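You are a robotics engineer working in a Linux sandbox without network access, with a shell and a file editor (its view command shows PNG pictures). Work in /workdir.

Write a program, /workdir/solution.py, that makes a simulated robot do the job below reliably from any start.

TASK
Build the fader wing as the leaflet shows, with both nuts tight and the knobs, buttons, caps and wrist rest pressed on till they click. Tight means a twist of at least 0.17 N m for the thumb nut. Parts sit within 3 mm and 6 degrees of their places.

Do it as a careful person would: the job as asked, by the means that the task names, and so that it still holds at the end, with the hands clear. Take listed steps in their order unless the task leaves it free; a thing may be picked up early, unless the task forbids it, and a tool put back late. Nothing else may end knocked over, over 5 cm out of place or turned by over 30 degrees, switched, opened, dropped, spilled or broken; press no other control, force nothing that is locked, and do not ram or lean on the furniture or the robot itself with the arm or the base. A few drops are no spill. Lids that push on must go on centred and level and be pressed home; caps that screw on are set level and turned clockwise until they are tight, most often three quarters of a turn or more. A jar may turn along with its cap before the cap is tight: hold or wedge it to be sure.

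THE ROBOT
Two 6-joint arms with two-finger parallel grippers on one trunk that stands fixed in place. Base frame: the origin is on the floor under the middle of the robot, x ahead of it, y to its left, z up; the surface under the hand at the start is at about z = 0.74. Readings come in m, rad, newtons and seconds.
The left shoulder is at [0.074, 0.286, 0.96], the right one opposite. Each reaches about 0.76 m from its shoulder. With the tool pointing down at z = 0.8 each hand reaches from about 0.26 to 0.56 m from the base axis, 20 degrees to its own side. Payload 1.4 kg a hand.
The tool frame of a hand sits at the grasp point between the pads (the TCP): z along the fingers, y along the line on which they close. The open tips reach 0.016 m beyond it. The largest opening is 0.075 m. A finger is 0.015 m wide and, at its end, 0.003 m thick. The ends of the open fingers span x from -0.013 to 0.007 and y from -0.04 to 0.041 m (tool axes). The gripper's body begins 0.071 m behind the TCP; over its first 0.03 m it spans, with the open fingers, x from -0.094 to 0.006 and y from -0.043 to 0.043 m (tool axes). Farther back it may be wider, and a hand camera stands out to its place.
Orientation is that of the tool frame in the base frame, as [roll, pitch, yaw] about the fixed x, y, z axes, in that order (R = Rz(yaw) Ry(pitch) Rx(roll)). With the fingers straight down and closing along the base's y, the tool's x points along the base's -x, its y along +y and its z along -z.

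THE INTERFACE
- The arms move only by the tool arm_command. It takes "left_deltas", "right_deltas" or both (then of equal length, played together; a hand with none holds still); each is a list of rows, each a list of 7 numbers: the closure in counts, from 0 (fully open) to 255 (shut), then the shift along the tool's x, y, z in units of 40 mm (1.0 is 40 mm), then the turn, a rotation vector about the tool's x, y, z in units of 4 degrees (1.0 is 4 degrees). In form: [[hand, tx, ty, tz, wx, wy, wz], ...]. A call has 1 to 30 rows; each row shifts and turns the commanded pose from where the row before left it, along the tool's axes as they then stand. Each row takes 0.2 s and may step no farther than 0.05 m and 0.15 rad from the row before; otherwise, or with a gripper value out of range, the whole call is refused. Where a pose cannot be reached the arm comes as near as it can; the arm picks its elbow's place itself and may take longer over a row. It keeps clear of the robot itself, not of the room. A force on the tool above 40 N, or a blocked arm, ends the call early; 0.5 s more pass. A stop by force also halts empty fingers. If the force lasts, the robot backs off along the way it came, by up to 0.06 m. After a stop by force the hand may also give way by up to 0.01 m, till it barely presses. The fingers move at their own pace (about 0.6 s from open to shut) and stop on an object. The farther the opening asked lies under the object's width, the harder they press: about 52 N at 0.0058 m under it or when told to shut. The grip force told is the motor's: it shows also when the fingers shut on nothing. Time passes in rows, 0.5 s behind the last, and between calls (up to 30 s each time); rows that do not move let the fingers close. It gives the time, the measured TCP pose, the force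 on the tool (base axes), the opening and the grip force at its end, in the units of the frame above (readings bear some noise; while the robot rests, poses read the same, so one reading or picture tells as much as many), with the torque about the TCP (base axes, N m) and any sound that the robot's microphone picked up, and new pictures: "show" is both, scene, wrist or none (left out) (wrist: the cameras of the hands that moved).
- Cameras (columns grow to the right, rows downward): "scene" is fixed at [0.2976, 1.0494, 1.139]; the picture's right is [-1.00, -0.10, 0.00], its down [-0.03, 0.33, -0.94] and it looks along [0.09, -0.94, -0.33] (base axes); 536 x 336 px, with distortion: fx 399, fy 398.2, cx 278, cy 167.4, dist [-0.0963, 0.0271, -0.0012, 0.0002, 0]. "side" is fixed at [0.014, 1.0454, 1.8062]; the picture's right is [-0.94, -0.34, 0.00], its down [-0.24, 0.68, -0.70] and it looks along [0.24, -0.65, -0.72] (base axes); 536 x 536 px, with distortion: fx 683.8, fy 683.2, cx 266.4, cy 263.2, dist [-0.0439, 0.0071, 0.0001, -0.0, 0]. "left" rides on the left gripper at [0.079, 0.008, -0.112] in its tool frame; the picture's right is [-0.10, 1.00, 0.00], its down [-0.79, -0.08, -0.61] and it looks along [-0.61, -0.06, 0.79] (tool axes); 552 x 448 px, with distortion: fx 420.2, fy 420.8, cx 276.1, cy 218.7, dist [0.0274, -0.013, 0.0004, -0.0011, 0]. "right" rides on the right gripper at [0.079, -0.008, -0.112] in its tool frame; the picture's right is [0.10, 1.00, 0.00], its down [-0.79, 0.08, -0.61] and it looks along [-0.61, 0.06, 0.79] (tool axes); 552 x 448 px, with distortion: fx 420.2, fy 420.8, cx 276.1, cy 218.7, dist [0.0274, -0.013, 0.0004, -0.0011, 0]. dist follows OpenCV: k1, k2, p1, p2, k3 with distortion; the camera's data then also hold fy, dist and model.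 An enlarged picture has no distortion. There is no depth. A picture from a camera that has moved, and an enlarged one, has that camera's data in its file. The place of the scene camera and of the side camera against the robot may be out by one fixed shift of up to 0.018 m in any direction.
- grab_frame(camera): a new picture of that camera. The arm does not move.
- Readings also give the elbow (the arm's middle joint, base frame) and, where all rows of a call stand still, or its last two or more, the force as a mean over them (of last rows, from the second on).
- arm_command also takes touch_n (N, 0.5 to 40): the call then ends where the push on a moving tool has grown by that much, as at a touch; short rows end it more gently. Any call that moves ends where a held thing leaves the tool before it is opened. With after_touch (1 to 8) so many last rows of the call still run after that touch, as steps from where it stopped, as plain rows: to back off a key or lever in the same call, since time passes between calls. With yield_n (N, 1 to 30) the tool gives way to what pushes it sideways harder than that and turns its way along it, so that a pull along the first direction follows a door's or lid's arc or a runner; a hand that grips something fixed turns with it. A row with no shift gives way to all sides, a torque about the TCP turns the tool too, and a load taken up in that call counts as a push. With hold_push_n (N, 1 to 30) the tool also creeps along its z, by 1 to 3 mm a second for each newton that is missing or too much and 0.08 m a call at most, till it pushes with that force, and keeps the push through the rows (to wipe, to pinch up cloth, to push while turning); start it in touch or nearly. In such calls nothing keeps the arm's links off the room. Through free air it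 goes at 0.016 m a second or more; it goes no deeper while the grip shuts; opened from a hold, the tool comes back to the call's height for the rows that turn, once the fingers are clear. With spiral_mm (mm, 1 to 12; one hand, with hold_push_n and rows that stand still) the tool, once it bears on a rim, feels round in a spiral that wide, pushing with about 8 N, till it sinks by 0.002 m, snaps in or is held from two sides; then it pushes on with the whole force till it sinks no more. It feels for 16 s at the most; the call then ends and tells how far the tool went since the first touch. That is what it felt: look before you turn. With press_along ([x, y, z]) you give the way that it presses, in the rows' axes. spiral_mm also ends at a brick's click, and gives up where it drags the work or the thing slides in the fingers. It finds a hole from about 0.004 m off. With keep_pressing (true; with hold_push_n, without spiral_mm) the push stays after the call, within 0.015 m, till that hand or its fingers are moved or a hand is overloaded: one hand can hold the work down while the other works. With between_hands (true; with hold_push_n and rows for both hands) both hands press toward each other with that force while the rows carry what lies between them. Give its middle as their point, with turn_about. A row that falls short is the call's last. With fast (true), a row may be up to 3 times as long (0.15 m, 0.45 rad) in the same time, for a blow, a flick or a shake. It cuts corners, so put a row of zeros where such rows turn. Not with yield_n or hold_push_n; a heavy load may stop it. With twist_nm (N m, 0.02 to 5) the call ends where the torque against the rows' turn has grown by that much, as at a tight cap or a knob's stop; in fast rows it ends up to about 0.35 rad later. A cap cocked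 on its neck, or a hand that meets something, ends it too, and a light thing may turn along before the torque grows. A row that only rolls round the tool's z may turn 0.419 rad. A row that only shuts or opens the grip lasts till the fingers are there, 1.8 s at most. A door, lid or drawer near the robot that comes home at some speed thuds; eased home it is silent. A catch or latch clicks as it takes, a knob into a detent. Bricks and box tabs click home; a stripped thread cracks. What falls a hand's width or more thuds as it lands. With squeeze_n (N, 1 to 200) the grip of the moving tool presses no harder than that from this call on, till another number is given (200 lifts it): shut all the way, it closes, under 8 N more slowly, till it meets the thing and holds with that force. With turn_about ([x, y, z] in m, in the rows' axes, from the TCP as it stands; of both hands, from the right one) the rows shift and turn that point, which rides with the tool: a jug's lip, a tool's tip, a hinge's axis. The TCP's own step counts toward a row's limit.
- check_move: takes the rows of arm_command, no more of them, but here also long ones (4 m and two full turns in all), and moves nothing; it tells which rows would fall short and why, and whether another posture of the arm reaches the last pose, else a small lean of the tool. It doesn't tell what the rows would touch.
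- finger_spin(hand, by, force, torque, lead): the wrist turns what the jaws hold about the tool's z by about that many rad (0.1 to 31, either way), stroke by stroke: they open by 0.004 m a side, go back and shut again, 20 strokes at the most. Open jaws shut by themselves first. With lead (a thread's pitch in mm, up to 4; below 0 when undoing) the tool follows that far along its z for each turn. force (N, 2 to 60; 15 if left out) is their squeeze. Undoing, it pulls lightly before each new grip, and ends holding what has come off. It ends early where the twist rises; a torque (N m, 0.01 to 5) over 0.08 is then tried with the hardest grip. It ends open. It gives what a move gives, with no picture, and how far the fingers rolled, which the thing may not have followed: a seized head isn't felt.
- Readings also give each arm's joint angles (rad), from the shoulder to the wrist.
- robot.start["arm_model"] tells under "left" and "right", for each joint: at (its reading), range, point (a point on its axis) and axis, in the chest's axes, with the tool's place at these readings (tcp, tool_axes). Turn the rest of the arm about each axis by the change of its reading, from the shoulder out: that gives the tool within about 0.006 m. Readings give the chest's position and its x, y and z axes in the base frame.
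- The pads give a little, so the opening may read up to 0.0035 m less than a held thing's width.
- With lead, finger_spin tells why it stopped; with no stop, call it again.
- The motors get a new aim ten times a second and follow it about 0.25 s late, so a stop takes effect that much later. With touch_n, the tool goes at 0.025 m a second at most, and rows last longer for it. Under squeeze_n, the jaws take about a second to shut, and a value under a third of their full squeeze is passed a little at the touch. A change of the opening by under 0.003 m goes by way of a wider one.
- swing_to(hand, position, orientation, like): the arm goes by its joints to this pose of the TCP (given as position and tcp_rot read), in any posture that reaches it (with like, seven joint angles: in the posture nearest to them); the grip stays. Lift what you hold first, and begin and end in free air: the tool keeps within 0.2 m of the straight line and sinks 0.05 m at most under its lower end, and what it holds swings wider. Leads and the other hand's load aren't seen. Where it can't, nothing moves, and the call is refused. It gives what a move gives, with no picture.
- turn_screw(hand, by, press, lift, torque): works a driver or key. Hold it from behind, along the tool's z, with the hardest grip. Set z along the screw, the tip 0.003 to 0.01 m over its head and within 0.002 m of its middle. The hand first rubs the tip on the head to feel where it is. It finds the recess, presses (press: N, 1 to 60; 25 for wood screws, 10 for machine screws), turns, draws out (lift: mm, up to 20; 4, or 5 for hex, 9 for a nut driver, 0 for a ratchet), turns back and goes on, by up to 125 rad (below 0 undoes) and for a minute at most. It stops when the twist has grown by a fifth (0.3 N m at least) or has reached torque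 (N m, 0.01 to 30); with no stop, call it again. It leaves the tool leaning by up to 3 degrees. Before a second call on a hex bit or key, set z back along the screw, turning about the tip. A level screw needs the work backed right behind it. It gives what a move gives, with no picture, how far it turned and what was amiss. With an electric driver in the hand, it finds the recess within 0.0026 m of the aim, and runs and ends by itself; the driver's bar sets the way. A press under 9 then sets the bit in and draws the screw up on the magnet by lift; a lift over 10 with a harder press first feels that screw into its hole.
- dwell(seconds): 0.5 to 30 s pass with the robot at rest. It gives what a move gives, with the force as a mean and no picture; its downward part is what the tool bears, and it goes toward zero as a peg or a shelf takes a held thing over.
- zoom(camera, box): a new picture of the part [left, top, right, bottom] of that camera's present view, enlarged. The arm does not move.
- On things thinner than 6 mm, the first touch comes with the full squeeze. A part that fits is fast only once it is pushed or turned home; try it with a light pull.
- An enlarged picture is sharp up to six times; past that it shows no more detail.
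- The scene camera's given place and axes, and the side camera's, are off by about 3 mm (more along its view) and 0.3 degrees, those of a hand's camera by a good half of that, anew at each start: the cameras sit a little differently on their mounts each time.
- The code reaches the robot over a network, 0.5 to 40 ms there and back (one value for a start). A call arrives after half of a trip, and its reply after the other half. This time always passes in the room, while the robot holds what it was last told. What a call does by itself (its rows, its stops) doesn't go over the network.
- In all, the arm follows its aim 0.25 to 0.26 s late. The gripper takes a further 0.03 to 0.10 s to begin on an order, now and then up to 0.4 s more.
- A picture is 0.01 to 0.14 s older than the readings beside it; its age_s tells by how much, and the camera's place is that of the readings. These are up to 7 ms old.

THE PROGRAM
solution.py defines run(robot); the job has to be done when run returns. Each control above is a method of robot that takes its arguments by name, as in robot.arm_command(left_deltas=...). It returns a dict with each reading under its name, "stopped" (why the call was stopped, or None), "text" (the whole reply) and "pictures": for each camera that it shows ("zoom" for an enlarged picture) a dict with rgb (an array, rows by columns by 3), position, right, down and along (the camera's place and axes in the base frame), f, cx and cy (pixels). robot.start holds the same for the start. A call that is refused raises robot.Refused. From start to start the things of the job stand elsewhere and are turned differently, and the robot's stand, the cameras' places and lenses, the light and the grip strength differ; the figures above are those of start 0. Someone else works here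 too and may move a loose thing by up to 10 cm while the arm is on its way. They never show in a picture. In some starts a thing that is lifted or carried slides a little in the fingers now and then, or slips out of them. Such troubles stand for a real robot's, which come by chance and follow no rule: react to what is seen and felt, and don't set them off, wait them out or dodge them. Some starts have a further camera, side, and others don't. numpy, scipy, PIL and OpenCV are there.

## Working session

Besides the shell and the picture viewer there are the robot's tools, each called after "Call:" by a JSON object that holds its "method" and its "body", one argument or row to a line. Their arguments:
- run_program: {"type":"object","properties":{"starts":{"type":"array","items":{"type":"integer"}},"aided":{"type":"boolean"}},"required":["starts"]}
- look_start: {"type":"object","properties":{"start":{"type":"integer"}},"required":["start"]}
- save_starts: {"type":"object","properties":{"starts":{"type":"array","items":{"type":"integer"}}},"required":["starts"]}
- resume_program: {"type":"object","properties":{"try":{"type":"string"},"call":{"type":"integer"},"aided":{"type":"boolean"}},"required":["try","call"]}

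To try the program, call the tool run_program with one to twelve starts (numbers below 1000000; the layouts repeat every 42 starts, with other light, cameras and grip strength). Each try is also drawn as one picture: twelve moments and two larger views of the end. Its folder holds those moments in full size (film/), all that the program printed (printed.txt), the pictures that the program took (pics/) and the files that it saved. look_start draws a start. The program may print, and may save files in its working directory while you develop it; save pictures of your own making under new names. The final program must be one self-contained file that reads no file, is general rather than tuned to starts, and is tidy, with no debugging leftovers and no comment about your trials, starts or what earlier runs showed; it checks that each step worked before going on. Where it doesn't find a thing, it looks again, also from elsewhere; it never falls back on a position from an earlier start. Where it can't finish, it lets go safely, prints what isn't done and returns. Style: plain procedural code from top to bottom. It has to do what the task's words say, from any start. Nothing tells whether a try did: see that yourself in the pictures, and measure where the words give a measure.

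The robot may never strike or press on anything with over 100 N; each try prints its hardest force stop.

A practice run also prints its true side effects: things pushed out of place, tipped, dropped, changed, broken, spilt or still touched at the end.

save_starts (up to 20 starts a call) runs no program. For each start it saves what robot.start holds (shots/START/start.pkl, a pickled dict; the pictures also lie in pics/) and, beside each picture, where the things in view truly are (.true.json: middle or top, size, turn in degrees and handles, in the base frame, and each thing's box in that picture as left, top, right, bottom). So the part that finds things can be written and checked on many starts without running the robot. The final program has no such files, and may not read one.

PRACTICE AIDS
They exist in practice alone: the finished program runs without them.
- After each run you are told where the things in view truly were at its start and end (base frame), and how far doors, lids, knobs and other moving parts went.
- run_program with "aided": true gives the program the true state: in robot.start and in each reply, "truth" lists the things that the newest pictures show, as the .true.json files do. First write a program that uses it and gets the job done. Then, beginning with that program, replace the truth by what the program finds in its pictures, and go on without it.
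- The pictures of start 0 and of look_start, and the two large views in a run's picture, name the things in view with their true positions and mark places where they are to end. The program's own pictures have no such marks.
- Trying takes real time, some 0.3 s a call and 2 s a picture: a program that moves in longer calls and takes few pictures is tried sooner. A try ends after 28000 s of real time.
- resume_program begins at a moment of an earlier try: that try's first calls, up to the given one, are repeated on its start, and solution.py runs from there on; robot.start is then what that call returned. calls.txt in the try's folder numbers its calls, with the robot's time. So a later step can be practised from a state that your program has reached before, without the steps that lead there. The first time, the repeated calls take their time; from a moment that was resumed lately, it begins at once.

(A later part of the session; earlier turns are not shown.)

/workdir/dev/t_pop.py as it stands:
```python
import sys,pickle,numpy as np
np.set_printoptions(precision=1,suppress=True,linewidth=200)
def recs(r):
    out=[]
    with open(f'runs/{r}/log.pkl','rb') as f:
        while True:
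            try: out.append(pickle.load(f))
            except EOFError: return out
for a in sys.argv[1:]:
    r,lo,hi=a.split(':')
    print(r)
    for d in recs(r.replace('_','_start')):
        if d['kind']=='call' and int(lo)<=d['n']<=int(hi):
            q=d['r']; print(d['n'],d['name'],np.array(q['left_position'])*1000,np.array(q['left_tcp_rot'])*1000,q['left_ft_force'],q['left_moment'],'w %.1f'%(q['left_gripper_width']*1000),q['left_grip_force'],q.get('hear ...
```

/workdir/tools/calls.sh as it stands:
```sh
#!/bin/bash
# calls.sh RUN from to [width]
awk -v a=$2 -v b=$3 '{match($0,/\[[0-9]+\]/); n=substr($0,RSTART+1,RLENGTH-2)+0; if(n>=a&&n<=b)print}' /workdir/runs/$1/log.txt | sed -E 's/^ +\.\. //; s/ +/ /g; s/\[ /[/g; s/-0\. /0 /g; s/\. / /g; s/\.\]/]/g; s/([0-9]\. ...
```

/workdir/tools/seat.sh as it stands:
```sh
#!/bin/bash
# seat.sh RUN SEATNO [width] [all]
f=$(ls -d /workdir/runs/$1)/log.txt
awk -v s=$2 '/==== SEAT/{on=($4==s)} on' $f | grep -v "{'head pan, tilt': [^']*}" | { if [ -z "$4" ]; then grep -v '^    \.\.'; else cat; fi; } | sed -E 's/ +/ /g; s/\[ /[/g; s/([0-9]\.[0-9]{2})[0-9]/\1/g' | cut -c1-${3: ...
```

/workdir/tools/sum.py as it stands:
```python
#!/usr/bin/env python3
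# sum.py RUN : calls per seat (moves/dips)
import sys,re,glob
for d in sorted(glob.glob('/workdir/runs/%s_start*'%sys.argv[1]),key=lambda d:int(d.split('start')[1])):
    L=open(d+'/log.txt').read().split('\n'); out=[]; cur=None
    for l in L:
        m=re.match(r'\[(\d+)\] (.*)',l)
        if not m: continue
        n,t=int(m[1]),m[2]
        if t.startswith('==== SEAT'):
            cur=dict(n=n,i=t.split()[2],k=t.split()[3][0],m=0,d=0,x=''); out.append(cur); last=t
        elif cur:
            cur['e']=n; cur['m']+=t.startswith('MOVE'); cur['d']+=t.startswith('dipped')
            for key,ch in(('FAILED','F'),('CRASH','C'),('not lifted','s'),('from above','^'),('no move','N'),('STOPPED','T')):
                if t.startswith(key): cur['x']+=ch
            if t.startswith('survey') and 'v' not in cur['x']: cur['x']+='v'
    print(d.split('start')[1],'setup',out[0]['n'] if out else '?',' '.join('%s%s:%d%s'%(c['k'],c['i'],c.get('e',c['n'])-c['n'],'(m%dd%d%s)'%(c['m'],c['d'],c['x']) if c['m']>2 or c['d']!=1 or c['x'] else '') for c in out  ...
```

Call:
{"method": "run_program", "body": {
  "starts": [20,21,22,23,24,25,26,27,28,29,59,93]
}}

```text
start 20: the program ran to its end; ended at 3136 s after 1720 calls; force stops 2, the hardest at 40 N; side effects: none; picture: runs/028_start20/film.png
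truly, at the start (base frame, m): fader wing chassis middle [0.39, 0.13, 0.775], turned -90.0 degrees; face plate middle [0.425, 0.4, 0.758], turned -90.0 degrees; motor fader middle [0.475, -0.045, 0.768], turned -88.0 degrees; motor fader middle [0.475, -0.1, 0.768], turned -93.0 degrees; motor fader middle [0.507, -0.291, 0.765], turned -138.0 degrees; motor fader middle [0.405, -0.207, 0.768], turned -87.0 degrees; wrist rest middle [0.207, 0.347, 0.756], turned 98.0 degrees; fader cap middle [0.266, -0.259, 0.756], turned 106.0 degrees; mute button middle [0.213, 0.005, 0.746], turned -56.0 degrees; green knob middle [0.273, -0.045, 0.758], turned -90.0 degrees; fader cap middle [0.209, 0.192, 0.746], turned -146.0 degrees; mute button middle [0.323, -0.1, 0.755], turned -94.0 degrees; red knob middle [0.204, -0.236, 0.748], turned -96.0 degrees; fader cap middle [0.428, -0.276, 0.753], turned -175.0 degrees; mute button middle [0.284, -0.203, 0.755], turned -37.0 degrees; blue knob middle [0.237, -0.071, 0.758], turned 15.0 degrees
truly, at the end (base frame, m): fader wing chassis middle [0.39, 0.13, 0.775], turned -90.0 degrees; face plate middle [0.404, 0.129, 0.791], turned -90.0 degrees; motor fader middle [0.359, 0.184, 0.778], turned -90.0 degrees; motor fader middle [0.36, 0.112, 0.778], turned -90.0 degrees; motor fader middle [0.36, 0.076, 0.778], turned -90.0 degrees; motor fader middle [0.36, 0.148, 0.778], turned -90.0 degrees; wrist rest middle [0.207, 0.347, 0.755], turned 96.0 degrees; fader cap middle [0.343, 0.184, 0.794], turned -90.0 degrees; mute button middle [0.453, 0.076, 0.792], turned 0.0 degrees; green knob middle [0.489, 0.112, 0.795], turned -67.0 degrees; fader cap middle [0.344, 0.076, 0.794], turned -90.0 degrees; mute button middle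 [0.453, 0.184, 0.792], turned 0.0 degrees; red knob middle [0.489, 0.184, 0.795], turned -176.0 degrees; fader cap middle [0.344, 0.148, 0.794], turned 90.0 degrees; mute button middle [0.453, 0.148, 0.792], turned -90.0 degrees; blue knob middle [0.489, 0.076, 0.795], turned 61.0 degrees
solution.py:953: RuntimeWarning: overflow encountered in multiply
  frame = shifted(frame, -sight / min(sight[2], -0.02) * clearance(world["ground"], surface_points(shape, frame)))
solution.py:49: RuntimeWarning: invalid value encountered in matmul
  return points @ frame[:3, :3].T + frame[:3, 3]
solution.py:527: RuntimeWarning: invalid value encountered in cast
  columns, rows = (pixels * inside[:, None]).astype(int).T
failed wrist rest

start 21: the program ran to its end; ended at 2523 s after 1363 calls; force stops 3, the hardest at 40 N; side effects: none; picture: runs/028_start21/film.png
truly, at the start (base frame, m): fader wing chassis middle [0.39, 0.23, 0.775], turned -90.0 degrees; face plate middle [0.425, 0.5, 0.758], turned -90.0 degrees; motor fader middle [0.475, 0.055, 0.768], turned -88.0 degrees; motor fader middle [0.457, -0.237, 0.759], turned 91.0 degrees; motor fader middle [0.475, -0.055, 0.768], turned -89.0 degrees; motor fader middle [0.475, -0.11, 0.768], turned -92.0 degrees; wrist rest middle [0.24, 0.575, 0.759], turned -85.0 degrees; fader cap middle [0.3, -0.248, 0.747], turned 141.0 degrees; mute button middle [0.405, -0.147, 0.755], turned 94.0 degrees; green knob middle [0.234, 0.301, 0.758], turned 48.0 degrees; fader cap middle [0.234, -0.153, 0.756], turned -151.0 degrees; mute button middle [0.257, -0.211, 0.746], turned 141.0 degrees; red knob middle [0.36, -0.203, 0.749], turned -153.0 degrees; fader cap middle [0.452, -0.18, 0.752],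 turned -36.0 degrees; mute button middle [0.196, -0.123, 0.746], turned 136.0 degrees; blue knob middle [0.214, 0.244, 0.748], turned 93.0 degrees
truly, at the end (base frame, m): fader wing chassis middle [0.39, 0.23, 0.775], turned -90.0 degrees; face plate middle [0.404, 0.231, 0.791], turned -90.0 degrees; motor fader middle [0.359, 0.284, 0.778], turned -90.0 degrees; motor fader middle [0.36, 0.176, 0.778], turned -90.0 degrees; motor fader middle [0.359, 0.248, 0.778], turned -90.0 degrees; motor fader middle [0.36, 0.212, 0.778], turned -90.0 degrees; wrist rest middle [0.279, 0.23, 0.78], turned 90.0 degrees; fader cap middle [0.343, 0.248, 0.794], turned -90.0 degrees; mute button middle [0.453, 0.248, 0.792], turned 179.0 degrees; green knob middle [0.489, 0.212, 0.795], turned -36.0 degrees; fader cap middle [0.343, 0.284, 0.794], turned 90.0 degrees; mute button middle [0.453, 0.212, 0.792], turned -90.0 degrees; red knob middle [0.489, 0.284, 0.795], turned -80.0 degrees; fader cap middle [0.344, 0.212, 0.794], turned -90.0 degrees; mute button middle [0.453, 0.176, 0.792], turned 180.0 degrees; blue knob middle [0.489, 0.176, 0.795], turned -128.0 degrees

start 22: the program ran to its end; ended at 2510 s after 1399 calls; force stops 3, the hardest at 40 N; side effects: none; picture: runs/028_start22/film.png
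truly, at the start (base frame, m): fader wing chassis middle [0.39, 0.23, 0.775], turned -90.0 degrees; face plate middle [0.424, 0.5, 0.758], turned -90.0 degrees; motor fader middle [0.538, 0.063, 0.768], turned 177.0 degrees; motor fader middle [0.496, -0.13, 0.768], turned 134.0 degrees; motor fader middle [0.475, -0.055, 0.768], turned -89.0 degrees; motor fader middle [0.35, -0.225, 0.759], turned -179.0 degrees; wrist rest middle [0.224, 0.497, 0.759], turned -75.0 degrees; fader cap middle [0.203, 0.046, 0.747], turned 49.0 degrees; mute button middle [0.543, 0.249, 0.755], turned 92.0 degrees; green knob middle [0.541, 0.196, 0.758], turned -89.0 degrees; fader cap middle [0.242, 0.249, 0.756], turned -8.0 degrees; mute button middle [0.465, -0.236, 0.746], turned -140.0 degrees; red knob middle [0.303, -0.223, 0.749], turned 62.0 degrees; fader cap middle [0.236, -0.14, 0.756], turned -110.0 degrees; mute button middle [0.338, -0.112, 0.755], turned -173.0 degrees; blue knob middle [0.211, -0.093, 0.748], turned -87.0 degrees
truly, at the end (base frame, m): fader wing chassis middle [0.389, 0.23, 0.775], turned -90.0 degrees; face plate middle [0.404, 0.229, 0.791], turned -90.0 degrees; motor fader middle [0.359, 0.247, 0.778], turned -90.0 degrees; motor fader middle [0.36, 0.176, 0.778], turned -90.0 degrees; motor fader middle [0.359, 0.283, 0.778], turned -90.0 degrees; motor fader middle [0.359, 0.212, 0.778], turned -90.0 degrees; wrist rest middle [0.278, 0.23, 0.78], turned 90.0 degrees; fader cap middle [0.344, 0.176, 0.794], turned -90.0 degrees; mute button middle [0.452, 0.248, 0.792], turned 90.0 degrees; green knob middle [0.489, 0.212, 0.795], turned -88.0 degrees; fader cap middle [0.343, 0.283, 0.794], turned 90.0 degrees; mute button middle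 [0.453, 0.212, 0.792], turned -90.0 degrees; red knob middle [0.488, 0.284, 0.795], turned 135.0 degrees; fader cap middle [0.343, 0.247, 0.794], turned -90.0 degrees; mute button middle [0.452, 0.284, 0.792], turned -90.0 degrees; blue knob middle [0.489, 0.176, 0.795], turned 124.0 degrees

start 23: the program ran to its end; ended at 2682 s after 1424 calls; force stops 0; side effects: none; picture: runs/028_start23/film.png
truly, at the start (base frame, m): fader wing chassis middle [0.44, 0.18, 0.775], turned -90.0 degrees; face plate middle [0.475, 0.45, 0.758], turned -90.0 degrees; motor fader middle [0.356, -0.295, 0.759], turned 54.0 degrees; motor fader middle [0.525, -0.05, 0.768], turned -93.0 degrees; motor fader middle [0.525, -0.105, 0.768], turned -89.0 degrees; motor fader middle [0.525, -0.16, 0.768], turned -92.0 degrees; wrist rest middle [0.321, 0.45, 0.759], turned -90.0 degrees; fader cap middle [0.621, -0.171, 0.747], turned 10.0 degrees; mute button middle [0.506, -0.277, 0.746], turned 149.0 degrees; green knob middle [0.363, -0.153, 0.758], turned -152.0 degrees; fader cap middle [0.248, -0.031, 0.747], turned 31.0 degrees; mute button middle [0.287, 0.165, 0.755], turned 91.0 degrees; red knob middle [0.28, 0.085, 0.758], turned -119.0 degrees; fader cap middle [0.575, -0.195, 0.756], turned -67.0 degrees; mute button middle [0.266, -0.089, 0.748], turned -158.0 degrees; blue knob middle [0.471, -0.202, 0.758], turned 83.0 degrees
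truly, at the end (base frame, m): fader wing chassis middle [0.44, 0.18, 0.775], turned -90.0 degrees; face plate middle [0.454, 0.181, 0.791], turned -90.0 degrees; motor fader middle [0.41, 0.126, 0.778], turned -90.0 degrees; motor fader middle [0.41, 0.234, 0.778], turned -90.0 degrees; motor fader middle [0.41, 0.198, 0.778], turned -90.0 degrees; motor fader middle [0.41, 0.162, 0.778], turned -90.0 degrees; wrist rest middle [0.329, 0.18, 0.78], turned 90.0 degrees; fader cap middle [0.394, 0.126, 0.794], turned 90.0 degrees; mute button middle [0.503, 0.162, 0.792], turned 0.0 degrees; green knob middle [0.539, 0.162, 0.795], turned -112.0 degrees; fader cap middle [0.394, 0.234, 0.794], turned 90.0 degrees; mute button middle [0.503, 0.234, 0.792], turned 0.0 degrees; red knob middle [0.539, 0.234, 0.795], turned -59.0 degrees; fader cap middle [0.394, 0.162, 0.794], turned 90.0 degrees; mute button middle [0.503, 0.126, 0.792], turned 180.0 degrees; blue knob middle [0.539, 0.126, 0.795], turned 159.0 degrees

start 24: the program ran to its end; ended at 2794 s after 1478 calls; force stops 0; side effects: none; picture: runs/028_start24/film.png
truly, at the start (base frame, m): fader wing chassis middle [0.44, 0.13, 0.775], turned -90.0 degrees; face plate middle [0.474, 0.4, 0.758], turned -90.0 degrees; motor fader middle [0.525, -0.045, 0.768], turned -88.0 degrees; motor fader middle [0.525, -0.1, 0.768], turned -93.0 degrees; motor fader middle [0.528, -0.327, 0.759], turned -84.0 degrees; motor fader middle [0.525, -0.21, 0.768], turned -92.0 degrees; wrist rest middle [0.275, 0.233, 0.758], turned -86.0 degrees; fader cap middle [0.285, -0.262, 0.756], turned 38.0 degrees; mute button middle [0.26, -0.195, 0.748], turned 13.0 degrees; green knob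 middle [0.259, 0.015, 0.748], turned -92.0 degrees; fader cap middle [0.257, -0.052, 0.747], turned 57.0 degrees; mute button middle [0.676, -0.17, 0.746], turned -12.0 degrees; red knob middle [0.325, -0.247, 0.758], turned 141.0 degrees; fader cap middle [0.437, -0.202, 0.756], turned 158.0 degrees; mute button middle [0.508, -0.266, 0.755], turned 43.0 degrees; blue knob middle [0.622, -0.202, 0.748], turned 99.0 degrees
truly, at the end (base frame, m): fader wing chassis middle [0.44, 0.13, 0.775], turned -90.0 degrees; face plate middle [0.455, 0.13, 0.791], turned -90.0 degrees; motor fader middle [0.41, 0.184, 0.778], turned -90.0 degrees; motor fader middle [0.409, 0.076, 0.778], turned -90.0 degrees; motor fader middle [0.41, 0.148, 0.778], turned -90.0 degrees; motor fader middle [0.41, 0.112, 0.778], turned -90.0 degrees; wrist rest middle [0.329, 0.13, 0.78], turned -90.0 degrees; fader cap middle [0.393, 0.076, 0.794], turned -90.0 degrees; mute button middle [0.503, 0.112, 0.792], turned -90.0 degrees; green knob middle [0.539, 0.112, 0.795], turned -63.0 degrees; fader cap middle [0.394, 0.184, 0.794], turned 90.0 degrees; mute button middle [0.503, 0.148, 0.792], turned -180.0 degrees; red knob middle [0.539, 0.184, 0.795], turned -141.0 degrees; fader cap middle [0.394, 0.112, 0.794], turned -91.0 degrees; mute button middle [0.503, 0.184, 0.792], turned 89.0 degrees; blue knob middle [0.539, 0.076, 0.795], turned 6.0 degrees

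start 25: the program ran to its end; ended at 2572 s after 1421 calls; force stops 2, the hardest at 40 N; side effects: none; picture: runs/028_start25/film.png
truly, at the start (base frame, m): fader wing chassis middle [0.44, 0.28, 0.775], turned -90.0 degrees; face plate middle [0.474, 0.55, 0.758], turned -90.0 degrees; motor fader middle [0.525, 0.105, 0.768], turned -88.0 degrees; motor fader middle [0.525, 0.05, 0.768], turned -93.0 degrees; motor fader middle [0.371, -0.056, 0.768], turned -95.0 degrees; motor fader middle [0.434, -0.202, 0.759], turned -167.0 degrees; wrist rest middle [0.287, 0.585, 0.759], turned -71.0 degrees; fader cap middle [0.273, 0.378, 0.753], turned 47.0 degrees; mute button middle [0.25, -0.122, 0.746], turned -59.0 degrees; green knob middle [0.257, 0.155, 0.749], turned -28.0 degrees; fader cap middle [0.599, 0.02, 0.756], turned -1.0 degrees; mute button middle [0.472, -0.046, 0.755], turned -66.0 degrees; red knob middle [0.604, -0.143, 0.749], turned -83.0 degrees; fader cap middle [0.482, -0.163, 0.747], turned 163.0 degrees; mute button middle [0.246, 0.036, 0.746], turned 10.0 degrees; blue knob middle [0.363, -0.182, 0.749], turned -43.0 degrees
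truly, at the end (base frame, m): fader wing chassis middle [0.44, 0.28, 0.775], turned -90.0 degrees; face plate middle [0.455, 0.28, 0.791], turned -90.0 degrees; motor fader middle [0.409, 0.298, 0.778], turned -90.0 degrees; motor fader middle [0.41, 0.262, 0.778], turned -90.0 degrees; motor fader middle [0.41, 0.334, 0.778], turned -90.0 degrees; motor fader middle [0.409, 0.226, 0.778], turned -90.0 degrees; wrist rest middle [0.329, 0.28, 0.78], turned 90.0 degrees; fader cap middle [0.393, 0.226, 0.794], turned 89.0 degrees; mute button middle [0.503, 0.298, 0.792], turned 180.0 degrees; green knob middle [0.539, 0.262, 0.795], turned 96.0 degrees; fader cap middle [0.394, 0.262, 0.794], turned -91.0 degrees; mute button middle [0.503, 0.262, 0.792], turned 0.0 degrees; red knob middle [0.539, 0.334, 0.795], turned -51.0 degrees; fader cap middle [0.394, 0.334, 0.794], turned -91.0 degrees; mute button middle [0.503, 0.334, 0.792], turned 90.0 degrees; blue knob middle [0.539, 0.226, 0.795], turned -2.0 degrees

start 26: the program ran to its end; ended at 2364 s after 1309 calls; force stops 1, the hardest at 40 N; side effects: none; picture: runs/028_start26/film.png
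truly, at the start (base frame, m): fader wing chassis middle [0.44, 0.28, 0.775], turned -90.0 degrees; face plate middle [0.475, 0.55, 0.758], turned -90.0 degrees; motor fader middle [0.512, -0.162, 0.759], turned 73.0 degrees; motor fader middle [0.525, 0.05, 0.768], turned -93.0 degrees; motor fader middle [0.525, -0.005, 0.768], turned -89.0 degrees; motor fader middle [0.527, -0.049, 0.768], turned -87.0 degrees; wrist rest middle [0.321, 0.55, 0.759], turned -90.0 degrees; fader cap middle [0.307, -0.096, 0.756], turned 85.0 degrees; mute button middle [0.26, -0.05, 0.746], turned -173.0 degrees; green knob middle [0.247, 0.153, 0.749], turned 90.0 degrees; fader cap middle [0.264, 0.122, 0.746], turned 136.0 degrees; mute button middle [0.245, 0.227, 0.746], turned 105.0 degrees; red knob middle [0.464, -0.093, 0.758], turned -74.0 degrees; fader cap middle [0.283, 0.291, 0.756], turned -122.0 degrees; mute button middle [0.329, -0.161, 0.746], turned -17.0 degrees; blue knob middle [0.284, -0.171, 0.749], turned 174.0 degrees
truly, at the end (base frame, m): fader wing chassis middle [0.44, 0.28, 0.775], turned -90.0 degrees; face plate middle [0.454, 0.28, 0.791], turned -90.0 degrees; motor fader middle [0.41, 0.226, 0.778], turned -90.0 degrees; motor fader middle [0.41, 0.334, 0.778], turned -90.0 degrees; motor fader middle [0.41, 0.298, 0.778], turned -90.0 degrees; motor fader middle [0.41, 0.262, 0.778], turned -90.0 degrees; wrist rest middle [0.329, 0.28, 0.78], turned 90.0 degrees; fader cap middle [0.394, 0.334, 0.794], turned 90.0 degrees; mute button middle [0.503, 0.298, 0.792], turned 90.0 degrees; green knob middle [0.539, 0.262, 0.795], turned 174.0 degrees; fader cap middle [0.394, 0.226, 0.794], turned -91.0 degrees; mute button middle [0.503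, 0.334, 0.792], turned -90.0 degrees; red knob middle [0.539, 0.334, 0.795], turned -25.0 degrees; fader cap middle [0.394, 0.298, 0.794], turned -91.0 degrees; mute button middle [0.503, 0.262, 0.792], turned 90.0 degrees; blue knob middle [0.539, 0.226, 0.795], turned -139.0 degrees

start 27: the program ran to its end; ended at 3194 s after 1689 calls; force stops 3, the hardest at 40 N; side effects: none; picture: runs/028_start27/film.png
truly, at the start (base frame, m): fader wing chassis middle [0.44, 0.23, 0.775], turned -90.0 degrees; face plate middle [0.474, 0.5, 0.758], turned -90.0 degrees; motor fader middle [0.254, 0.127, 0.759], turned 7.0 degrees; motor fader middle [0.516, -0.205, 0.764], turned 163.0 degrees; motor fader middle [0.441, -0.243, 0.759], turned 142.0 degrees; motor fader middle [0.525, -0.11, 0.768], turned -92.0 degrees; wrist rest middle [0.321, 0.5, 0.759], turned -90.0 degrees; fader cap middle [0.425, 0.055, 0.756], turned -95.0 degrees; mute button middle [0.392, -0.146, 0.755], turned 4.0 degrees; green knob middle [0.256, 0.045, 0.748], turned 94.0 degrees; fader cap middle [0.266, 0.012, 0.747], turned 75.0 degrees; mute button middle [0.373, 0.0, 0.755], turned -94.0 degrees; red knob middle [0.579, -0.19, 0.748], turned -180.0 degrees; fader cap middle [0.598, 0.025, 0.756], turned -173.0 degrees; mute button middle [0.269, -0.19, 0.746], turned -175.0 degrees; blue knob middle [0.336, -0.19, 0.748], turned 179.0 degrees
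truly, at the end (base frame, m): fader wing chassis middle [0.439, 0.23, 0.775], turned -90.0 degrees; face plate middle [0.454, 0.23, 0.791], turned -90.0 degrees; motor fader middle [0.41, 0.284, 0.778], turned -90.0 degrees; motor fader middle [0.409, 0.176, 0.778], turned -90.0 degrees; motor fader middle [0.409, 0.212, 0.778], turned -90.0 degrees; motor fader middle [0.41, 0.248, 0.778], turned -90.0 degrees; wrist rest middle [0.328, 0.23, 0.78], turned 90.0 degrees; fader cap middle [0.394, 0.284, 0.794], turned -91.0 degrees; mute button middle [0.502, 0.176, 0.792], turned 90.0 degrees; green knob middle [0.538, 0.212, 0.795], turned 41.0 degrees; fader cap middle [0.394, 0.248, 0.794], turned 90.0 degrees; mute button middle [0.502, 0.284, 0.792], turned 180.0 degrees; red knob middle [0.538, 0.284, 0.795], turned 140.0 degrees; fader cap middle [0.393, 0.212, 0.794], turned 90.0 degrees; mute button middle [0.502, 0.212, 0.792], turned -90.0 degrees; blue knob middle [0.538, 0.176, 0.795], turned 69.0 degrees

start 28: the program ran to its end; ended at 3097 s after 1661 calls; force stops 2, the hardest at 40 N; side effects: none; picture: runs/028_start28/film.png
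truly, at the start (base frame, m): fader wing chassis middle [0.44, 0.28, 0.775], turned -90.0 degrees; face plate middle [0.475, 0.55, 0.758], turned -90.0 degrees; motor fader middle [0.589, 0.135, 0.768], turned 179.0 degrees; motor fader middle [0.525, 0.05, 0.768], turned -93.0 degrees; motor fader middle [0.518, -0.19, 0.759], turned 50.0 degrees; motor fader middle [0.632, -0.096, 0.748], turned 175.0 degrees; wrist rest middle [0.301, 0.526, 0.759], turned -90.0 degrees; fader cap middle [0.382, -0.086, 0.756], turned -20.0 degrees; mute button middle [0.261, -0.048, 0.748], turned 10.0 degrees; green knob middle [0.243, -0.1, 0.749], turned -48.0 degrees; fader cap middle [0.438, -0.045, 0.756], turned -82.0 degrees; mute button middle [0.254, 0.108, 0.746], turned 73.0 degrees; red knob middle [0.246, 0.164, 0.749], turned -177.0 degrees; fader cap middle [0.426, -0.19, 0.747], turned -85.0 degrees; mute button middle [0.611, -0.001, 0.751], turned -135.0 degrees; blue knob middle [0.302, -0.116, 0.758], turned 169.0 degrees
truly, at the end (base frame, m): fader wing chassis middle [0.44, 0.28, 0.775], turned -90.0 degrees; face plate middle [0.455, 0.28, 0.791], turned -90.0 degrees; motor fader middle [0.409, 0.262, 0.778], turned -90.0 degrees; motor fader middle [0.409, 0.334, 0.778], turned -90.0 degrees; motor fader middle [0.41, 0.298, 0.778], turned -90.0 degrees; motor fader middle [0.409, 0.226, 0.778], turned -90.0 degrees; wrist rest middle [0.329, 0.28, 0.78], turned 90.0 degrees; fader cap middle [0.393, 0.334, 0.794], turned 90.0 degrees; mute button middle [0.503, 0.262, 0.792], turned 179.0 degrees; green knob middle [0.539, 0.262, 0.795], turned -74.0 degrees; fader cap middle [0.394, 0.298, 0.794], turned -90.0 degrees; mute button middle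 [0.503, 0.334, 0.792], turned 180.0 degrees; red knob middle [0.539, 0.334, 0.795], turned -13.0 degrees; fader cap middle [0.393, 0.226, 0.794], turned 89.0 degrees; mute button middle [0.503, 0.226, 0.792], turned 89.0 degrees; blue knob middle [0.539, 0.226, 0.795], turned -148.0 degrees

start 29: the program ran to its end; ended at 2559 s after 1385 calls; force stops 1, the hardest at 40 N; side effects: none; picture: runs/028_start29/film.png
truly, at the start (base frame, m): fader wing chassis middle [0.39, 0.13, 0.775], turned -90.0 degrees; face plate middle [0.424, 0.4, 0.758], turned -90.0 degrees; motor fader middle [0.475, -0.045, 0.768], turned -88.0 degrees; motor fader middle [0.475, -0.1, 0.768], turned -93.0 degrees; motor fader middle [0.475, -0.155, 0.768], turned -89.0 degrees; motor fader middle [0.502, -0.289, 0.765], turned -22.0 degrees; wrist rest middle [0.271, 0.4, 0.759], turned -90.0 degrees; fader cap middle [0.332, -0.288, 0.747], turned -66.0 degrees; mute button middle [0.232, 0.207, 0.755], turned -118.0 degrees; green knob middle [0.438, -0.348, 0.749], turned -28.0 degrees; fader cap middle [0.656, -0.12, 0.747], turned -141.0 degrees; mute button middle [0.315, -0.326, 0.746], turned 102.0 degrees; red knob middle [0.402, -0.255, 0.758], turned 157.0 degrees; fader cap middle [0.255, -0.26, 0.756], turned 69.0 degrees; mute button middle [0.294, -0.262, 0.755], turned 9.0 degrees; blue knob middle [0.271, -0.202, 0.758], turned 111.0 degrees
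truly, at the end (base frame, m): fader wing chassis middle [0.39, 0.13, 0.775], turned -90.0 degrees; face plate middle [0.404, 0.129, 0.791], turned -90.0 degrees; motor fader middle [0.359, 0.184, 0.778], turned -90.0 degrees; motor fader middle [0.359, 0.148, 0.778], turned -90.0 degrees; motor fader middle [0.36, 0.112, 0.778], turned -90.0 degrees; motor fader middle [0.36, 0.076, 0.778], turned -90.0 degrees; wrist rest middle [0.279, 0.13, 0.78], turned 90.0 degrees; fader cap middle [0.344, 0.112, 0.794], turned 90.0 degrees; mute button middle [0.453, 0.184, 0.792], turned 180.0 degrees; green knob middle [0.489, 0.112, 0.795], turned -26.0 degrees; fader cap middle [0.767, -0.102, 0.747], turned 173.0 degrees; mute button middle [0.453, 0.112, 0.792], turned 90.0 degrees; red knob middle [0.489, 0.184, 0.795], turned 161.0 degrees; fader cap middle [0.343, 0.184, 0.794], turned 90.0 degrees; mute button middle [0.453, 0.148, 0.792], turned 90.0 degrees; blue knob middle [0.489, 0.076, 0.795], turned 152.0 degrees
failed cap

start 59: the program ran to its end; ended at 2639 s after 1458 calls; force stops 3, the hardest at 40 N; side effects: none; picture: runs/028_start59/film.png
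truly, at the start (base frame, m): fader wing chassis middle [0.39, 0.23, 0.775], turned -90.0 degrees; face plate middle [0.425, 0.5, 0.758], turned -90.0 degrees; motor fader middle [0.475, 0.055, 0.768], turned -88.0 degrees; motor fader middle [0.475, 0.0, 0.768], turned -93.0 degrees; motor fader middle [0.475, -0.055, 0.768], turned -89.0 degrees; motor fader middle [0.432, -0.231, 0.759], turned -16.0 degrees; wrist rest middle [0.221, 0.506, 0.757], turned -99.0 degrees; fader cap middle [0.223, 0.046, 0.753], turned -72.0 degrees; mute button middle [0.212, -0.003, 0.746], turned 91.0 degrees; green knob middle [0.216, -0.043, 0.749], turned -29.0 degrees; fader cap middle [0.434, -0.132, 0.756], turned 133.0 degrees; mute button middle [0.544, 0.204, 0.755], turned 124.0 degrees; red knob middle [0.202, 0.24, 0.749], turned -154.0 degrees; fader cap middle [0.279, -0.225, 0.747], turned -121.0 degrees; mute button middle [0.605, -0.078, 0.746], turned 135.0 degrees; blue knob middle [0.295, -0.159, 0.758], turned 119.0 degrees
truly, at the end (base frame, m): fader wing chassis middle [0.39, 0.23, 0.775], turned -90.0 degrees; face plate middle [0.405, 0.23, 0.791], turned -90.0 degrees; motor fader middle [0.36, 0.284, 0.778], turned -90.0 degrees; motor fader middle [0.359, 0.248, 0.778], turned -90.0 degrees; motor fader middle [0.359, 0.212, 0.778], turned -90.0 degrees; motor fader middle [0.359, 0.176, 0.778], turned -90.0 degrees; wrist rest middle [0.279, 0.23, 0.78], turned 90.0 degrees; fader cap middle [0.343, 0.176, 0.794], turned -90.0 degrees; mute button middle [0.453, 0.284, 0.792], turned 0.0 degrees; green knob middle [0.489, 0.212, 0.795], turned 13.0 degrees; fader cap middle [0.344, 0.284, 0.794], turned 90.0 degrees; mute button middle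 [0.453, 0.248, 0.792], turned 90.0 degrees; red knob middle [0.489, 0.284, 0.795], turned -102.0 degrees; fader cap middle [0.343, 0.212, 0.794], turned 90.0 degrees; mute button middle [0.453, 0.176, 0.792], turned -180.0 degrees; blue knob middle [0.489, 0.176, 0.795], turned 164.0 degrees

start 93: the program ran to its end; ended at 2555 s after 1400 calls; force stops 2, the hardest at 40 N; side effects: none; picture: runs/028_start93/film.png
truly, at the start (base frame, m): fader wing chassis middle [0.44, 0.23, 0.775], turned -90.0 degrees; face plate middle [0.475, 0.5, 0.758], turned -90.0 degrees; motor fader middle [0.525, 0.055, 0.768], turned -88.0 degrees; motor fader middle [0.525, 0.0, 0.768], turned -93.0 degrees; motor fader middle [0.525, -0.055, 0.768], turned -89.0 degrees; motor fader middle [0.525, -0.11, 0.768], turned -92.0 degrees; wrist rest middle [0.321, 0.5, 0.759], turned -90.0 degrees; fader cap middle [0.64, 0.004, 0.747], turned 20.0 degrees; mute button middle [0.249, -0.171, 0.746], turned 122.0 degrees; green knob middle [0.248, 0.145, 0.749], turned 43.0 degrees; fader cap middle [0.596, 0.154, 0.756], turned -174.0 degrees; mute button middle [0.428, -0.093, 0.755], turned -95.0 degrees; red knob middle [0.486, -0.23, 0.749], turned -167.0 degrees; fader cap middle [0.289, -0.236, 0.747], turned -42.0 degrees; mute button middle [0.331, -0.144, 0.755], turned -8.0 degrees; blue knob middle [0.266, -0.066, 0.749], turned -20.0 degrees
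truly, at the end (base frame, m): fader wing chassis middle [0.44, 0.23, 0.775], turned -90.0 degrees; face plate middle [0.455, 0.23, 0.791], turned -90.0 degrees; motor fader middle [0.41, 0.284, 0.778], turned -90.0 degrees; motor fader middle [0.41, 0.248, 0.778], turned -90.0 degrees; motor fader middle [0.41, 0.212, 0.778], turned -90.0 degrees; motor fader middle [0.409, 0.176, 0.778], turned -90.0 degrees; wrist rest middle [0.329, 0.23, 0.78], turned 90.0 degrees; fader cap middle [0.393, 0.176, 0.794], turned 90.0 degrees; mute button middle [0.503, 0.212, 0.792], turned -180.0 degrees; green knob middle [0.539, 0.212, 0.795], turned -26.0 degrees; fader cap middle [0.394, 0.284, 0.794], turned 90.0 degrees; mute button middle [0.503, 0.176, 0.792], turned -90.0 degrees; red knob middle [0.539, 0.284, 0.795], turned -178.0 degrees; fader cap middle [0.394, 0.248, 0.794], turned 89.0 degrees; mute button middle [0.503, 0.248, 0.792], turned 90.0 degrees; blue knob middle [0.539, 0.176, 0.795], turned 81.0 degrees
```

```bash
cd /workdir; python3 tools/sum.py 028 | cut -c1-260; grep -c "'pop'\|crack\|CRASH" runs/028*/log.txt | grep -v ":0"; grep -h "heard" runs/028*/log.txt | grep -v "'snap'" | cut -c1-120
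```

```text
20 setup 292 f0:58(m1d2) f1:60 f2:59 f3:66 p4:32 n5:163 n6:133 b7:36 b8:55(m3d1) b9:57 b10:55 r11:70(m3d1) y12:52 g13:40 b14:40 c15:55 c16:57 c17:73(m3d1) c18:75(m3d1) w19:190(m4d0NvNCF) | t 2770 cpu 193 wall 3319 MB 239
21 setup 200 f0:46 f1:37 f2:43 f3:70 p4:28 n5:142 n6:143 b7:30 b8:30 b9:25 b10:69(m5d1) r11:31 y12:32 g13:50(m6d1) b14:74(m3d1) c15:36 c16:51 c17:71 c18:86(m3d1) w19:63(m1d2^) | t 2403 cpu 125 wall 2723 MB 235
22 setup 196 f0:40 f1:33 f2:58 f3:60 p4:34 n5:149(m2d2) n6:138 b7:28 b8:38 b9:56 b10:67(m3d1) r11:34 y12:32 g13:38 b14:65(m3d1) c15:35 c16:37 c17:36 c18:42 w19:181(m2d6^) | t 2213 cpu 138 wall 2645 MB 232
23 setup 243 f0:35 f1:56 f2:60 f3:63 p4:34 n5:143 n6:153 b7:30 b8:25 b9:56 b10:85(m3d1) r11:38 y12:73(m3d1) g13:33 b14:49 c15:30 c16:48 c17:55 c18:50 w19:63(m1d2^) | t 2565 cpu 156 wall 3104 MB 229
24 setup 210 f0:40 f1:54 f2:53 f3:54 p4:32 n5:136 n6:146 b7:57 b8:55 b9:78(m3d1) b10:71(m3d1) r11:55 y12:30 g13:80(m3d1) b14:94(m3d1) c15:29 c16:55 c17:54 c18:57 w19:36(m1d1^) | t 2728 cpu 178 wall 3115 MB 235
25 setup 228 f0:92(m2d3) f1:40 f2:42 f3:82(m2d2) p4:36 n5:147 n6:143 b7:54(m1d2) b8:29 b9:28 b10:77(m3d1) r11:66 y12:33 g13:39 b14:31 c15:50 c16:53 c17:46 c18:48 w19:55(m1d2^) | t 2466 cpu 153 wall 3026 MB 238
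26 setup 232 f0:45 f1:41 f2:66 f3:59 p4:42 n5:137 n6:154 b7:29 b8:39 b9:25 b10:62 r11:32 y12:63 g13:33 b14:25 c15:25 c16:32 c17:61 c18:60(m3d1) w19:45(m1d1^) | t 2288 cpu 154 wall 2710 MB 225
27 setup 241 f0:54 f1:58 f2:56 f3:62 p4:38 n5:143 n6:457(m5d3v) b7:25 b8:34 b9:35 b10:23 r11:77 y12:55 g13:81(m3d1) b14:62 c15:25 c16:32 c17:47 c18:44 w19:38(m1d1^) | t 3121 cpu 200 wall 4055 MB 239
28 setup 424 f0:35 f1:54 f2:59(m1d2) f3:136(m7d1) p4:34 n5:131 n6:152 b7:34 b8:38 b9:93(m4d1) b10:69 r11:43 y12:33 g13:29 b14:35 c15:29 c16:36 c17:53(m2d1v) c18:53 w19:89(m1d1v^) | t 2931 cpu 214 wall 3584 MB 237
29 setup 209 f0:37 f1:40 f2:58 f3:63 p4:31 n5:136 n6:133 b7:32 b8:50 b9:54 b10:52 r11:51 y12:52 g13:50 b14:32 c15:51 c16:52 c17:69 c18:54(m2d0vNNNNNNF) w19:77(m1d3^) | t 2343 cpu 146 wall 2862 MB 232
59 setup 288 f0:33 f1:38 f2:40 f3:60 p4:32 n5:143 n6:180(m4d1) b7:41 b8:140(m2d6) b9:48 b10:56 r11:37 y12:30 g13:38 b14:29 c15:33 c16:52 c17:48 c18:53 w19:37(m1d1^) | t 2569 cpu 200 wall 3090 MB 231
93 setup 274 f0:126(m6d1v) f1:32 f2:37 f3:62 p4:43 n5:141 n6:133 b7:28 b8:32 b9:34 b10:28 r11:53 y12:50 g13:40 b14:34 c15:29 c16:48 c17:52 c18:81(m3d1) w19:41(m1d1^) | t 2480 cpu 178 wall 2931 MB 227
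runs/028_start20/log.txt:1
```

```bash
cd /workdir && tools/seat.sh 028_start20 19 170 | head -90; echo; tools/seat.sh 028_start29 18 170 | head -60
```

```text
[1528] ==== SEAT 19 wrist rest t 2770.80 cpu 193.09 wall 3319.55 MB 239
[1528] MOVE wrist rest left board_goals 4.29 [225.8 350.3 753. ] z [-0.3 -0. -1. ]
[1532] locate wrist rest 0.90 [-2.1 -1.9 -7.4 -139.9 1138.5 -22.9] tilt 24 1
[1532] sag -0.23
[1532] no move
[1535] survey left [282.3 361.9 749. ] 4088
[1535] fit wrist rest 0.84 0.33 [218.7 350.3 756.6] tilt 22
[1538] survey left [218.7 350.3 756.6] 3729
[1538] fit wrist rest 0.73 0.57 [213.4 383.7 753. ] tilt 90
[1541] survey left [281.1 531.9 749. ] 3601
[1541] fit wrist rest 0.91 0.55 [217.1 347.9 753.4] tilt 14
[1541] fit wrist rest 0.62 0.53 [213. 339.7 750.6] tilt 0
[1544] survey left [243.9 141.7 749. ] 3399
[1547] survey left [223.3 231.5 749. ] 3254
[1550] survey left [251.5 471.7 749. ] 3250
[1550] fit wrist rest 0.91 0.99 [217.7 349.2 756.5] tilt 17
[1550] MOVE wrist rest left board_goals 6.22 [220.8 349.7 746.5] z [-0.1 -0.6 -0.8]
[1551] !! arm_command {'left hand out of reach, approached as far as the arm can': "row 12 (row 12: the arm would meet the robot's body; short by 0.00 m and 0.03 rad)"}
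[1553] MOVE wrist rest left board_goals 6.73 [220.8 349.7 746.5] z [0. 0.4 -0.9]
[1554] !! arm_command {'left hand out of reach, approached as far as the arm can': "row 24 (row 24: the arm would meet the robot's body; short by 0.01 m and 0.01 rad)"}
[1556] MOVE wrist rest left board_goals 12.22 [220.8 349.7 746.5] z [-0.1 -0.6 -0.8]
[1560] locate wrist rest 0.83 [-1.1 -9.5 0.9 -59.3 231.5 1.8] tilt 3 1
[1560] sag -4.00
[1564] locate wrist rest 0.88 [3.7 8.4 2.3 45.9 -347.3 7.1] tilt 23 1
[1564] sag -0.36
[1564] no move
[1567] survey left [262.4 351.8 749. ] 4698
[1567] fit wrist rest 0.86 0.37 [219.2 349.1 756. ] tilt 22
[1567] fit wrist rest 0.76 0.50 [368.3 269.4 824.3] tilt 73
[1567] fit wrist rest 0.86 0.37 [219.1 348.8 755.8] tilt 24
[1570] survey left [219.1 348.8 755.8] 4493
[1570] fit wrist rest 0.92 0.50 [212.3 397.7 753. ] tilt 89
[1573] survey left [212.3 397.7 753. ] 4446
[1573] fit wrist rest 1.00 0.50 [217.7 350.3 750.6] tilt 0
[1576] survey left [368.3 269.4 824.3] 4366
[1576] fit wrist rest 0.90 0.50 [216. 349. 750.6] tilt 0
[1576] fit wrist rest 0.91 0.50 [218.1 348.4 755.3] tilt 6
[1579] survey left [381.8 432.7 749. ] 3917
[1582] survey left [322.2 372.2 749. ] 3761
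[1585] survey left [271.1 531.9 749. ] 3720
[1588] survey left [253.6 181.7 749. ] 3570
[1591] survey left [271.6 451.9 749. ] 3486
[1591] fit wrist rest 0.94 0.53 [215.5 349.2 753. ] tilt 89
[1594] survey left [264.1 121.8 749. ] 3462
[1597] survey left [283.3 221.9 749. ] 3365
[1597] fit wrist rest 0.71 0.50 [223.2 348.3 758.8] tilt 24
[1600] survey left [290.6 592. 749. ] 3355
[1603] survey left [210.7 581.4 749. ] 3314
[1606] survey left [473.3 233.4 749. ] 3284
[1609] survey left [481.6 463.4 749. ] 3126
[1612] survey left [481.1 533.4 749. ] 2951
[1615] survey left [440.5 603.1 749. ] 2830
[1618] survey left [401.1 532.8 749. ] 2828
[1621] survey left [572.4 354.1 749. ] 2791
[1624] survey left [502.5 343.6 749. ] 2684
[1624] fit wrist rest 0.95 0.28 [426.9 231.6 802.4] tilt 4
[1624] fit wrist rest 0.98 0.37 [424.4 237.2 794.9] tilt 0
[1627] survey left [424.4 237.2 794.9] 2683
[1630] survey left [324.8 32.2 749. ] 2620
[1633] survey left [414.6 52.9 749. ] 2442
[1636] survey left [364.4 82.5 749. ] 2324
[1640] survey left [591.6 454.2 749. ] 2290
[1644] survey left [563.9 154. 749. ] 2195
[1650] survey right [245.6 -88.3 749. ] 2034
[1655] survey left [623.2 244.5 749. ] 1910
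[1659] survey left [590.5 604.2 749. ] 1876
[1665] survey right [395.7 -97.2 749. ] 1830
[1665] fit wrist rest 0.62 0.00 [436.3 12.4 794.8] tilt 0
[1665] fit wrist rest 0.62 0.07 [417.6 12.2 794.8] tilt 0
[1668] survey right [366. -137.5 749. ] 1671
[1671] survey right [345.3 -47.6 749. ] 1586
[1676] survey left [651.2 514.7 749. ] 1563
[1680] survey left [584.9 14.2 749. ] 1527
[1683] survey left [662. 404.8 749. ] 1343
[1683] fit wrist rest 0.70 0.21 [761.2 544.4 763.4] tilt 20
[1688] survey right [495.8 -106.5 749. ] 1326
[1691] survey right [246.4 -188.3 749. ] 1175
[1694] survey right [586.1 -145.8 749. ] 1086
[1697] survey right [377. -267.4 749. ] 900
[1700] survey right [635.3 -45.5 749. ] 754
[1703] survey right [257.3 -308.3 749. ] 723
[1703] fit wrist rest 0.84 0.26 [190.1 -190.1 764.1] tilt 18
[1706] survey right [467.2 -296.7 749. ] 620
[1709] survey right [297.9 -388. 749. ] 493
[1709] fit wrist rest 0.90 0.12 [189.5 -395.6 764.5] tilt 25
[1712] survey right [597.4 -325.7 749. ] 243
[1715] survey right [517.1 -286.3 749. ] 102
[1718] survey right [676.8 -245.2 749. ] 94
[1718] CRASH Traceback (most recent call last):
 File "solution.py", line 1988, in run

[1252] ==== SEAT 18 cap t 2336.10 cpu 133.16 wall 2775.17 MB 232
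[1252] MOVE cap right board_goals 3.20 [661.6 -111.2 740. ] z [0.6 0.5 -0.6]
[1257] locate cap 1.06 [-8. -5. -0. 0.1 -0.1 -8.1] tilt 0 1
[1257] sag 0.02
[1263] grip 2.96 opening 42.00 width 0.00 24.00
[1265] MOVE cap right board_goals 3.28 [653.6 -116.2 740. ] z [0.5 0.4 -0.8]
[1268] locate cap 0.15 [-7.7 9.7 -0. 0. 0. -666.8] tilt 0 3
[1269] locate cap 0.48 [-4.7 34. 0. -0. -0. 870.5] tilt 0 3
[1273] survey right [584.5 -121.9 749. ] 4124
[1277] survey right [605.4 -231.7 749. ] 3715
[1278] fit cap 1.12 1.00 [771.4 -94.9 747.1] tilt 0
[1278] no move
[1281] survey right [614.5 -121.6 749. ] 4751
[1282] fit cap 1.11 1.00 [771.5 -94.8 747.1] tilt 0
[1282] no move
[1285] survey right [584.5 -121.9 749. ] 4124
[1288] survey right [605.4 -231.7 749. ] 3719
[1289] fit cap 1.14 1.00 [771.3 -94.7 747.1] tilt 0
[1289] no move
[1292] survey right [614.5 -121.6 749. ] 4751
[1293] fit cap 1.13 1.00 [771.1 -94.8 747.1] tilt 0
[1293] no move
[1296] survey right [584.5 -121.9 749. ] 4124
[1297] fit cap 1.14 0.06 [556.7 -140.9 1012.5] tilt 0
[1301] survey right [556.7 -140.9 1012.5] 3742
[1302] fit cap 1.13 1.00 [771.2 -95.9 747.1] tilt 0
[1302] no move
[1305] survey right [614.5 -121.6 749. ] 4751
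[1306] fit cap 1.10 1.00 [771.1 -95.6 747.1] tilt 0
[1306] no move
[1306] FAILED cap
```

```bash
cd /workdir && tools/calls.sh 028_start29 1256 1266 200; python3 dev/t_pop.py 028_29:1257:1266; python3 dev/show.py 2 1 028_29:1257,1268; grep -h "grip " runs/02[5678]*/log.txt | awk '{m=$3; w=$7; e=$8; t=(e<13?e:13)-3; b=(m<1.3?0:(m<2?1:(m<3?2:(m<4?3:4)))); n[b]++; if(w<t) f[b]++} END{for(b=0;b<5;b++) print b,n[b],f[b]}'
```

```text
[1256] renewed [4.2 25 11.2 -17.6 -10.6 -12 ]
[1257] board [0 0 0]
[1257] locate cap 1.06 [-8 -5 0 0.1 -0.1 -8.1] tilt 0 1
[1257] sag 0.02
[1257] board [0 0 0]
[1259] line_up [0.6 -0.4 -3.6 -0.7] [2 0.2]
[1260] nudge [0 6.5 0 -2.3 2.4 0 ] [-1.3 1.5 3 -7.7 5.8 1.8] [1.6 1.5 1.6 1.1 1.2 1.6]
[1260] line_up [-0.4 1 -2.6 5.9] [3.9 3.3]
[1261] nudge [0 4.8 0 0 -7 0 ] [0.4 -1.7 2.9 -1.2 -6.8 0.1] [1.6 1.7 1.6 1.1 2 1.6]
[1261] line_up [0.5 -0.1 -3 0.6] [-0.6 2.4]
[1262] nudge [0 5.7 0 -2.9 0 0 ] [-0.9 1 -2.5 2.7 -1.5 -0.6] [1.6 1.9 1.6 1.4 2 1.6]
[1262] line_up [0.4 0.2 -2.9 0 ] [-1 1.2]
[1263] grip 2.96 opening 42.00 width 0.00 24.00
[1265] MOVE cap right board_goals 3.28 [653.6 -116.2 740 ] z [0.5 0.4 -0.8]
028_29
1258 arm_command [230.7 508.3 960.9] [-3128.   195. -2189.] [2.1, 3.0, 0.3] [-0.02, 0.0, 0.0] w 70.0 0.0 
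1259 arm_command [230.7 508.3 961.1] [-3129.   196. -2189.] [2.1, 1.4, 0.4] [-0.08, -0.01, 0.02] w 70.0 0.0 
1260 arm_command [230.7 508.2 961. ] [-3129.   196. -2189.] [2.1, 2.3, 0.8] [-0.06, 0.02, 0.02] w 70.0 0.1 
1261 arm_command [230.6 508.2 961. ] [-3129.   196. -2189.] [1.3, 1.8, 0.7] [-0.06, -0.01, 0.0] w 70.0 0.0 
1262 arm_command [230.6 508.2 961. ] [-3129.   196. -2189.] [1.1, 2.2, 0.6] [-0.05, 0.02, 0.01] w 70.0 0.0 
1263 arm_command [230.6 508.1 961. ] [-3129.   196. -2189.] [2.1, 2.6, 0.7] [-0.03, -0.02, 0.03] w 70.0 0.1 
1264 arm_command [230.5 508.1 961. ] [-3129.   196. -2189.] [1.6, 2.0, 1.3] [-0.07, -0.03, 0.04] w 70.0 0.1 
1265 arm_command [230.4 508.  960.9] [-3129.   196. -2189.] [2.2, 2.7, 0.8] [-0.04, -0.02, -0.01] w 70.0 0.1 
1266 arm_command [230.3 507.9 960.9] [-3129.   194. -2189.] [3.2, 1.2, 1.5] [-0.03, 0.01, 0.01] w 70.0 0.1 
0 1262 2
1 199 1
2 53 2
3 26 
4 21 
```

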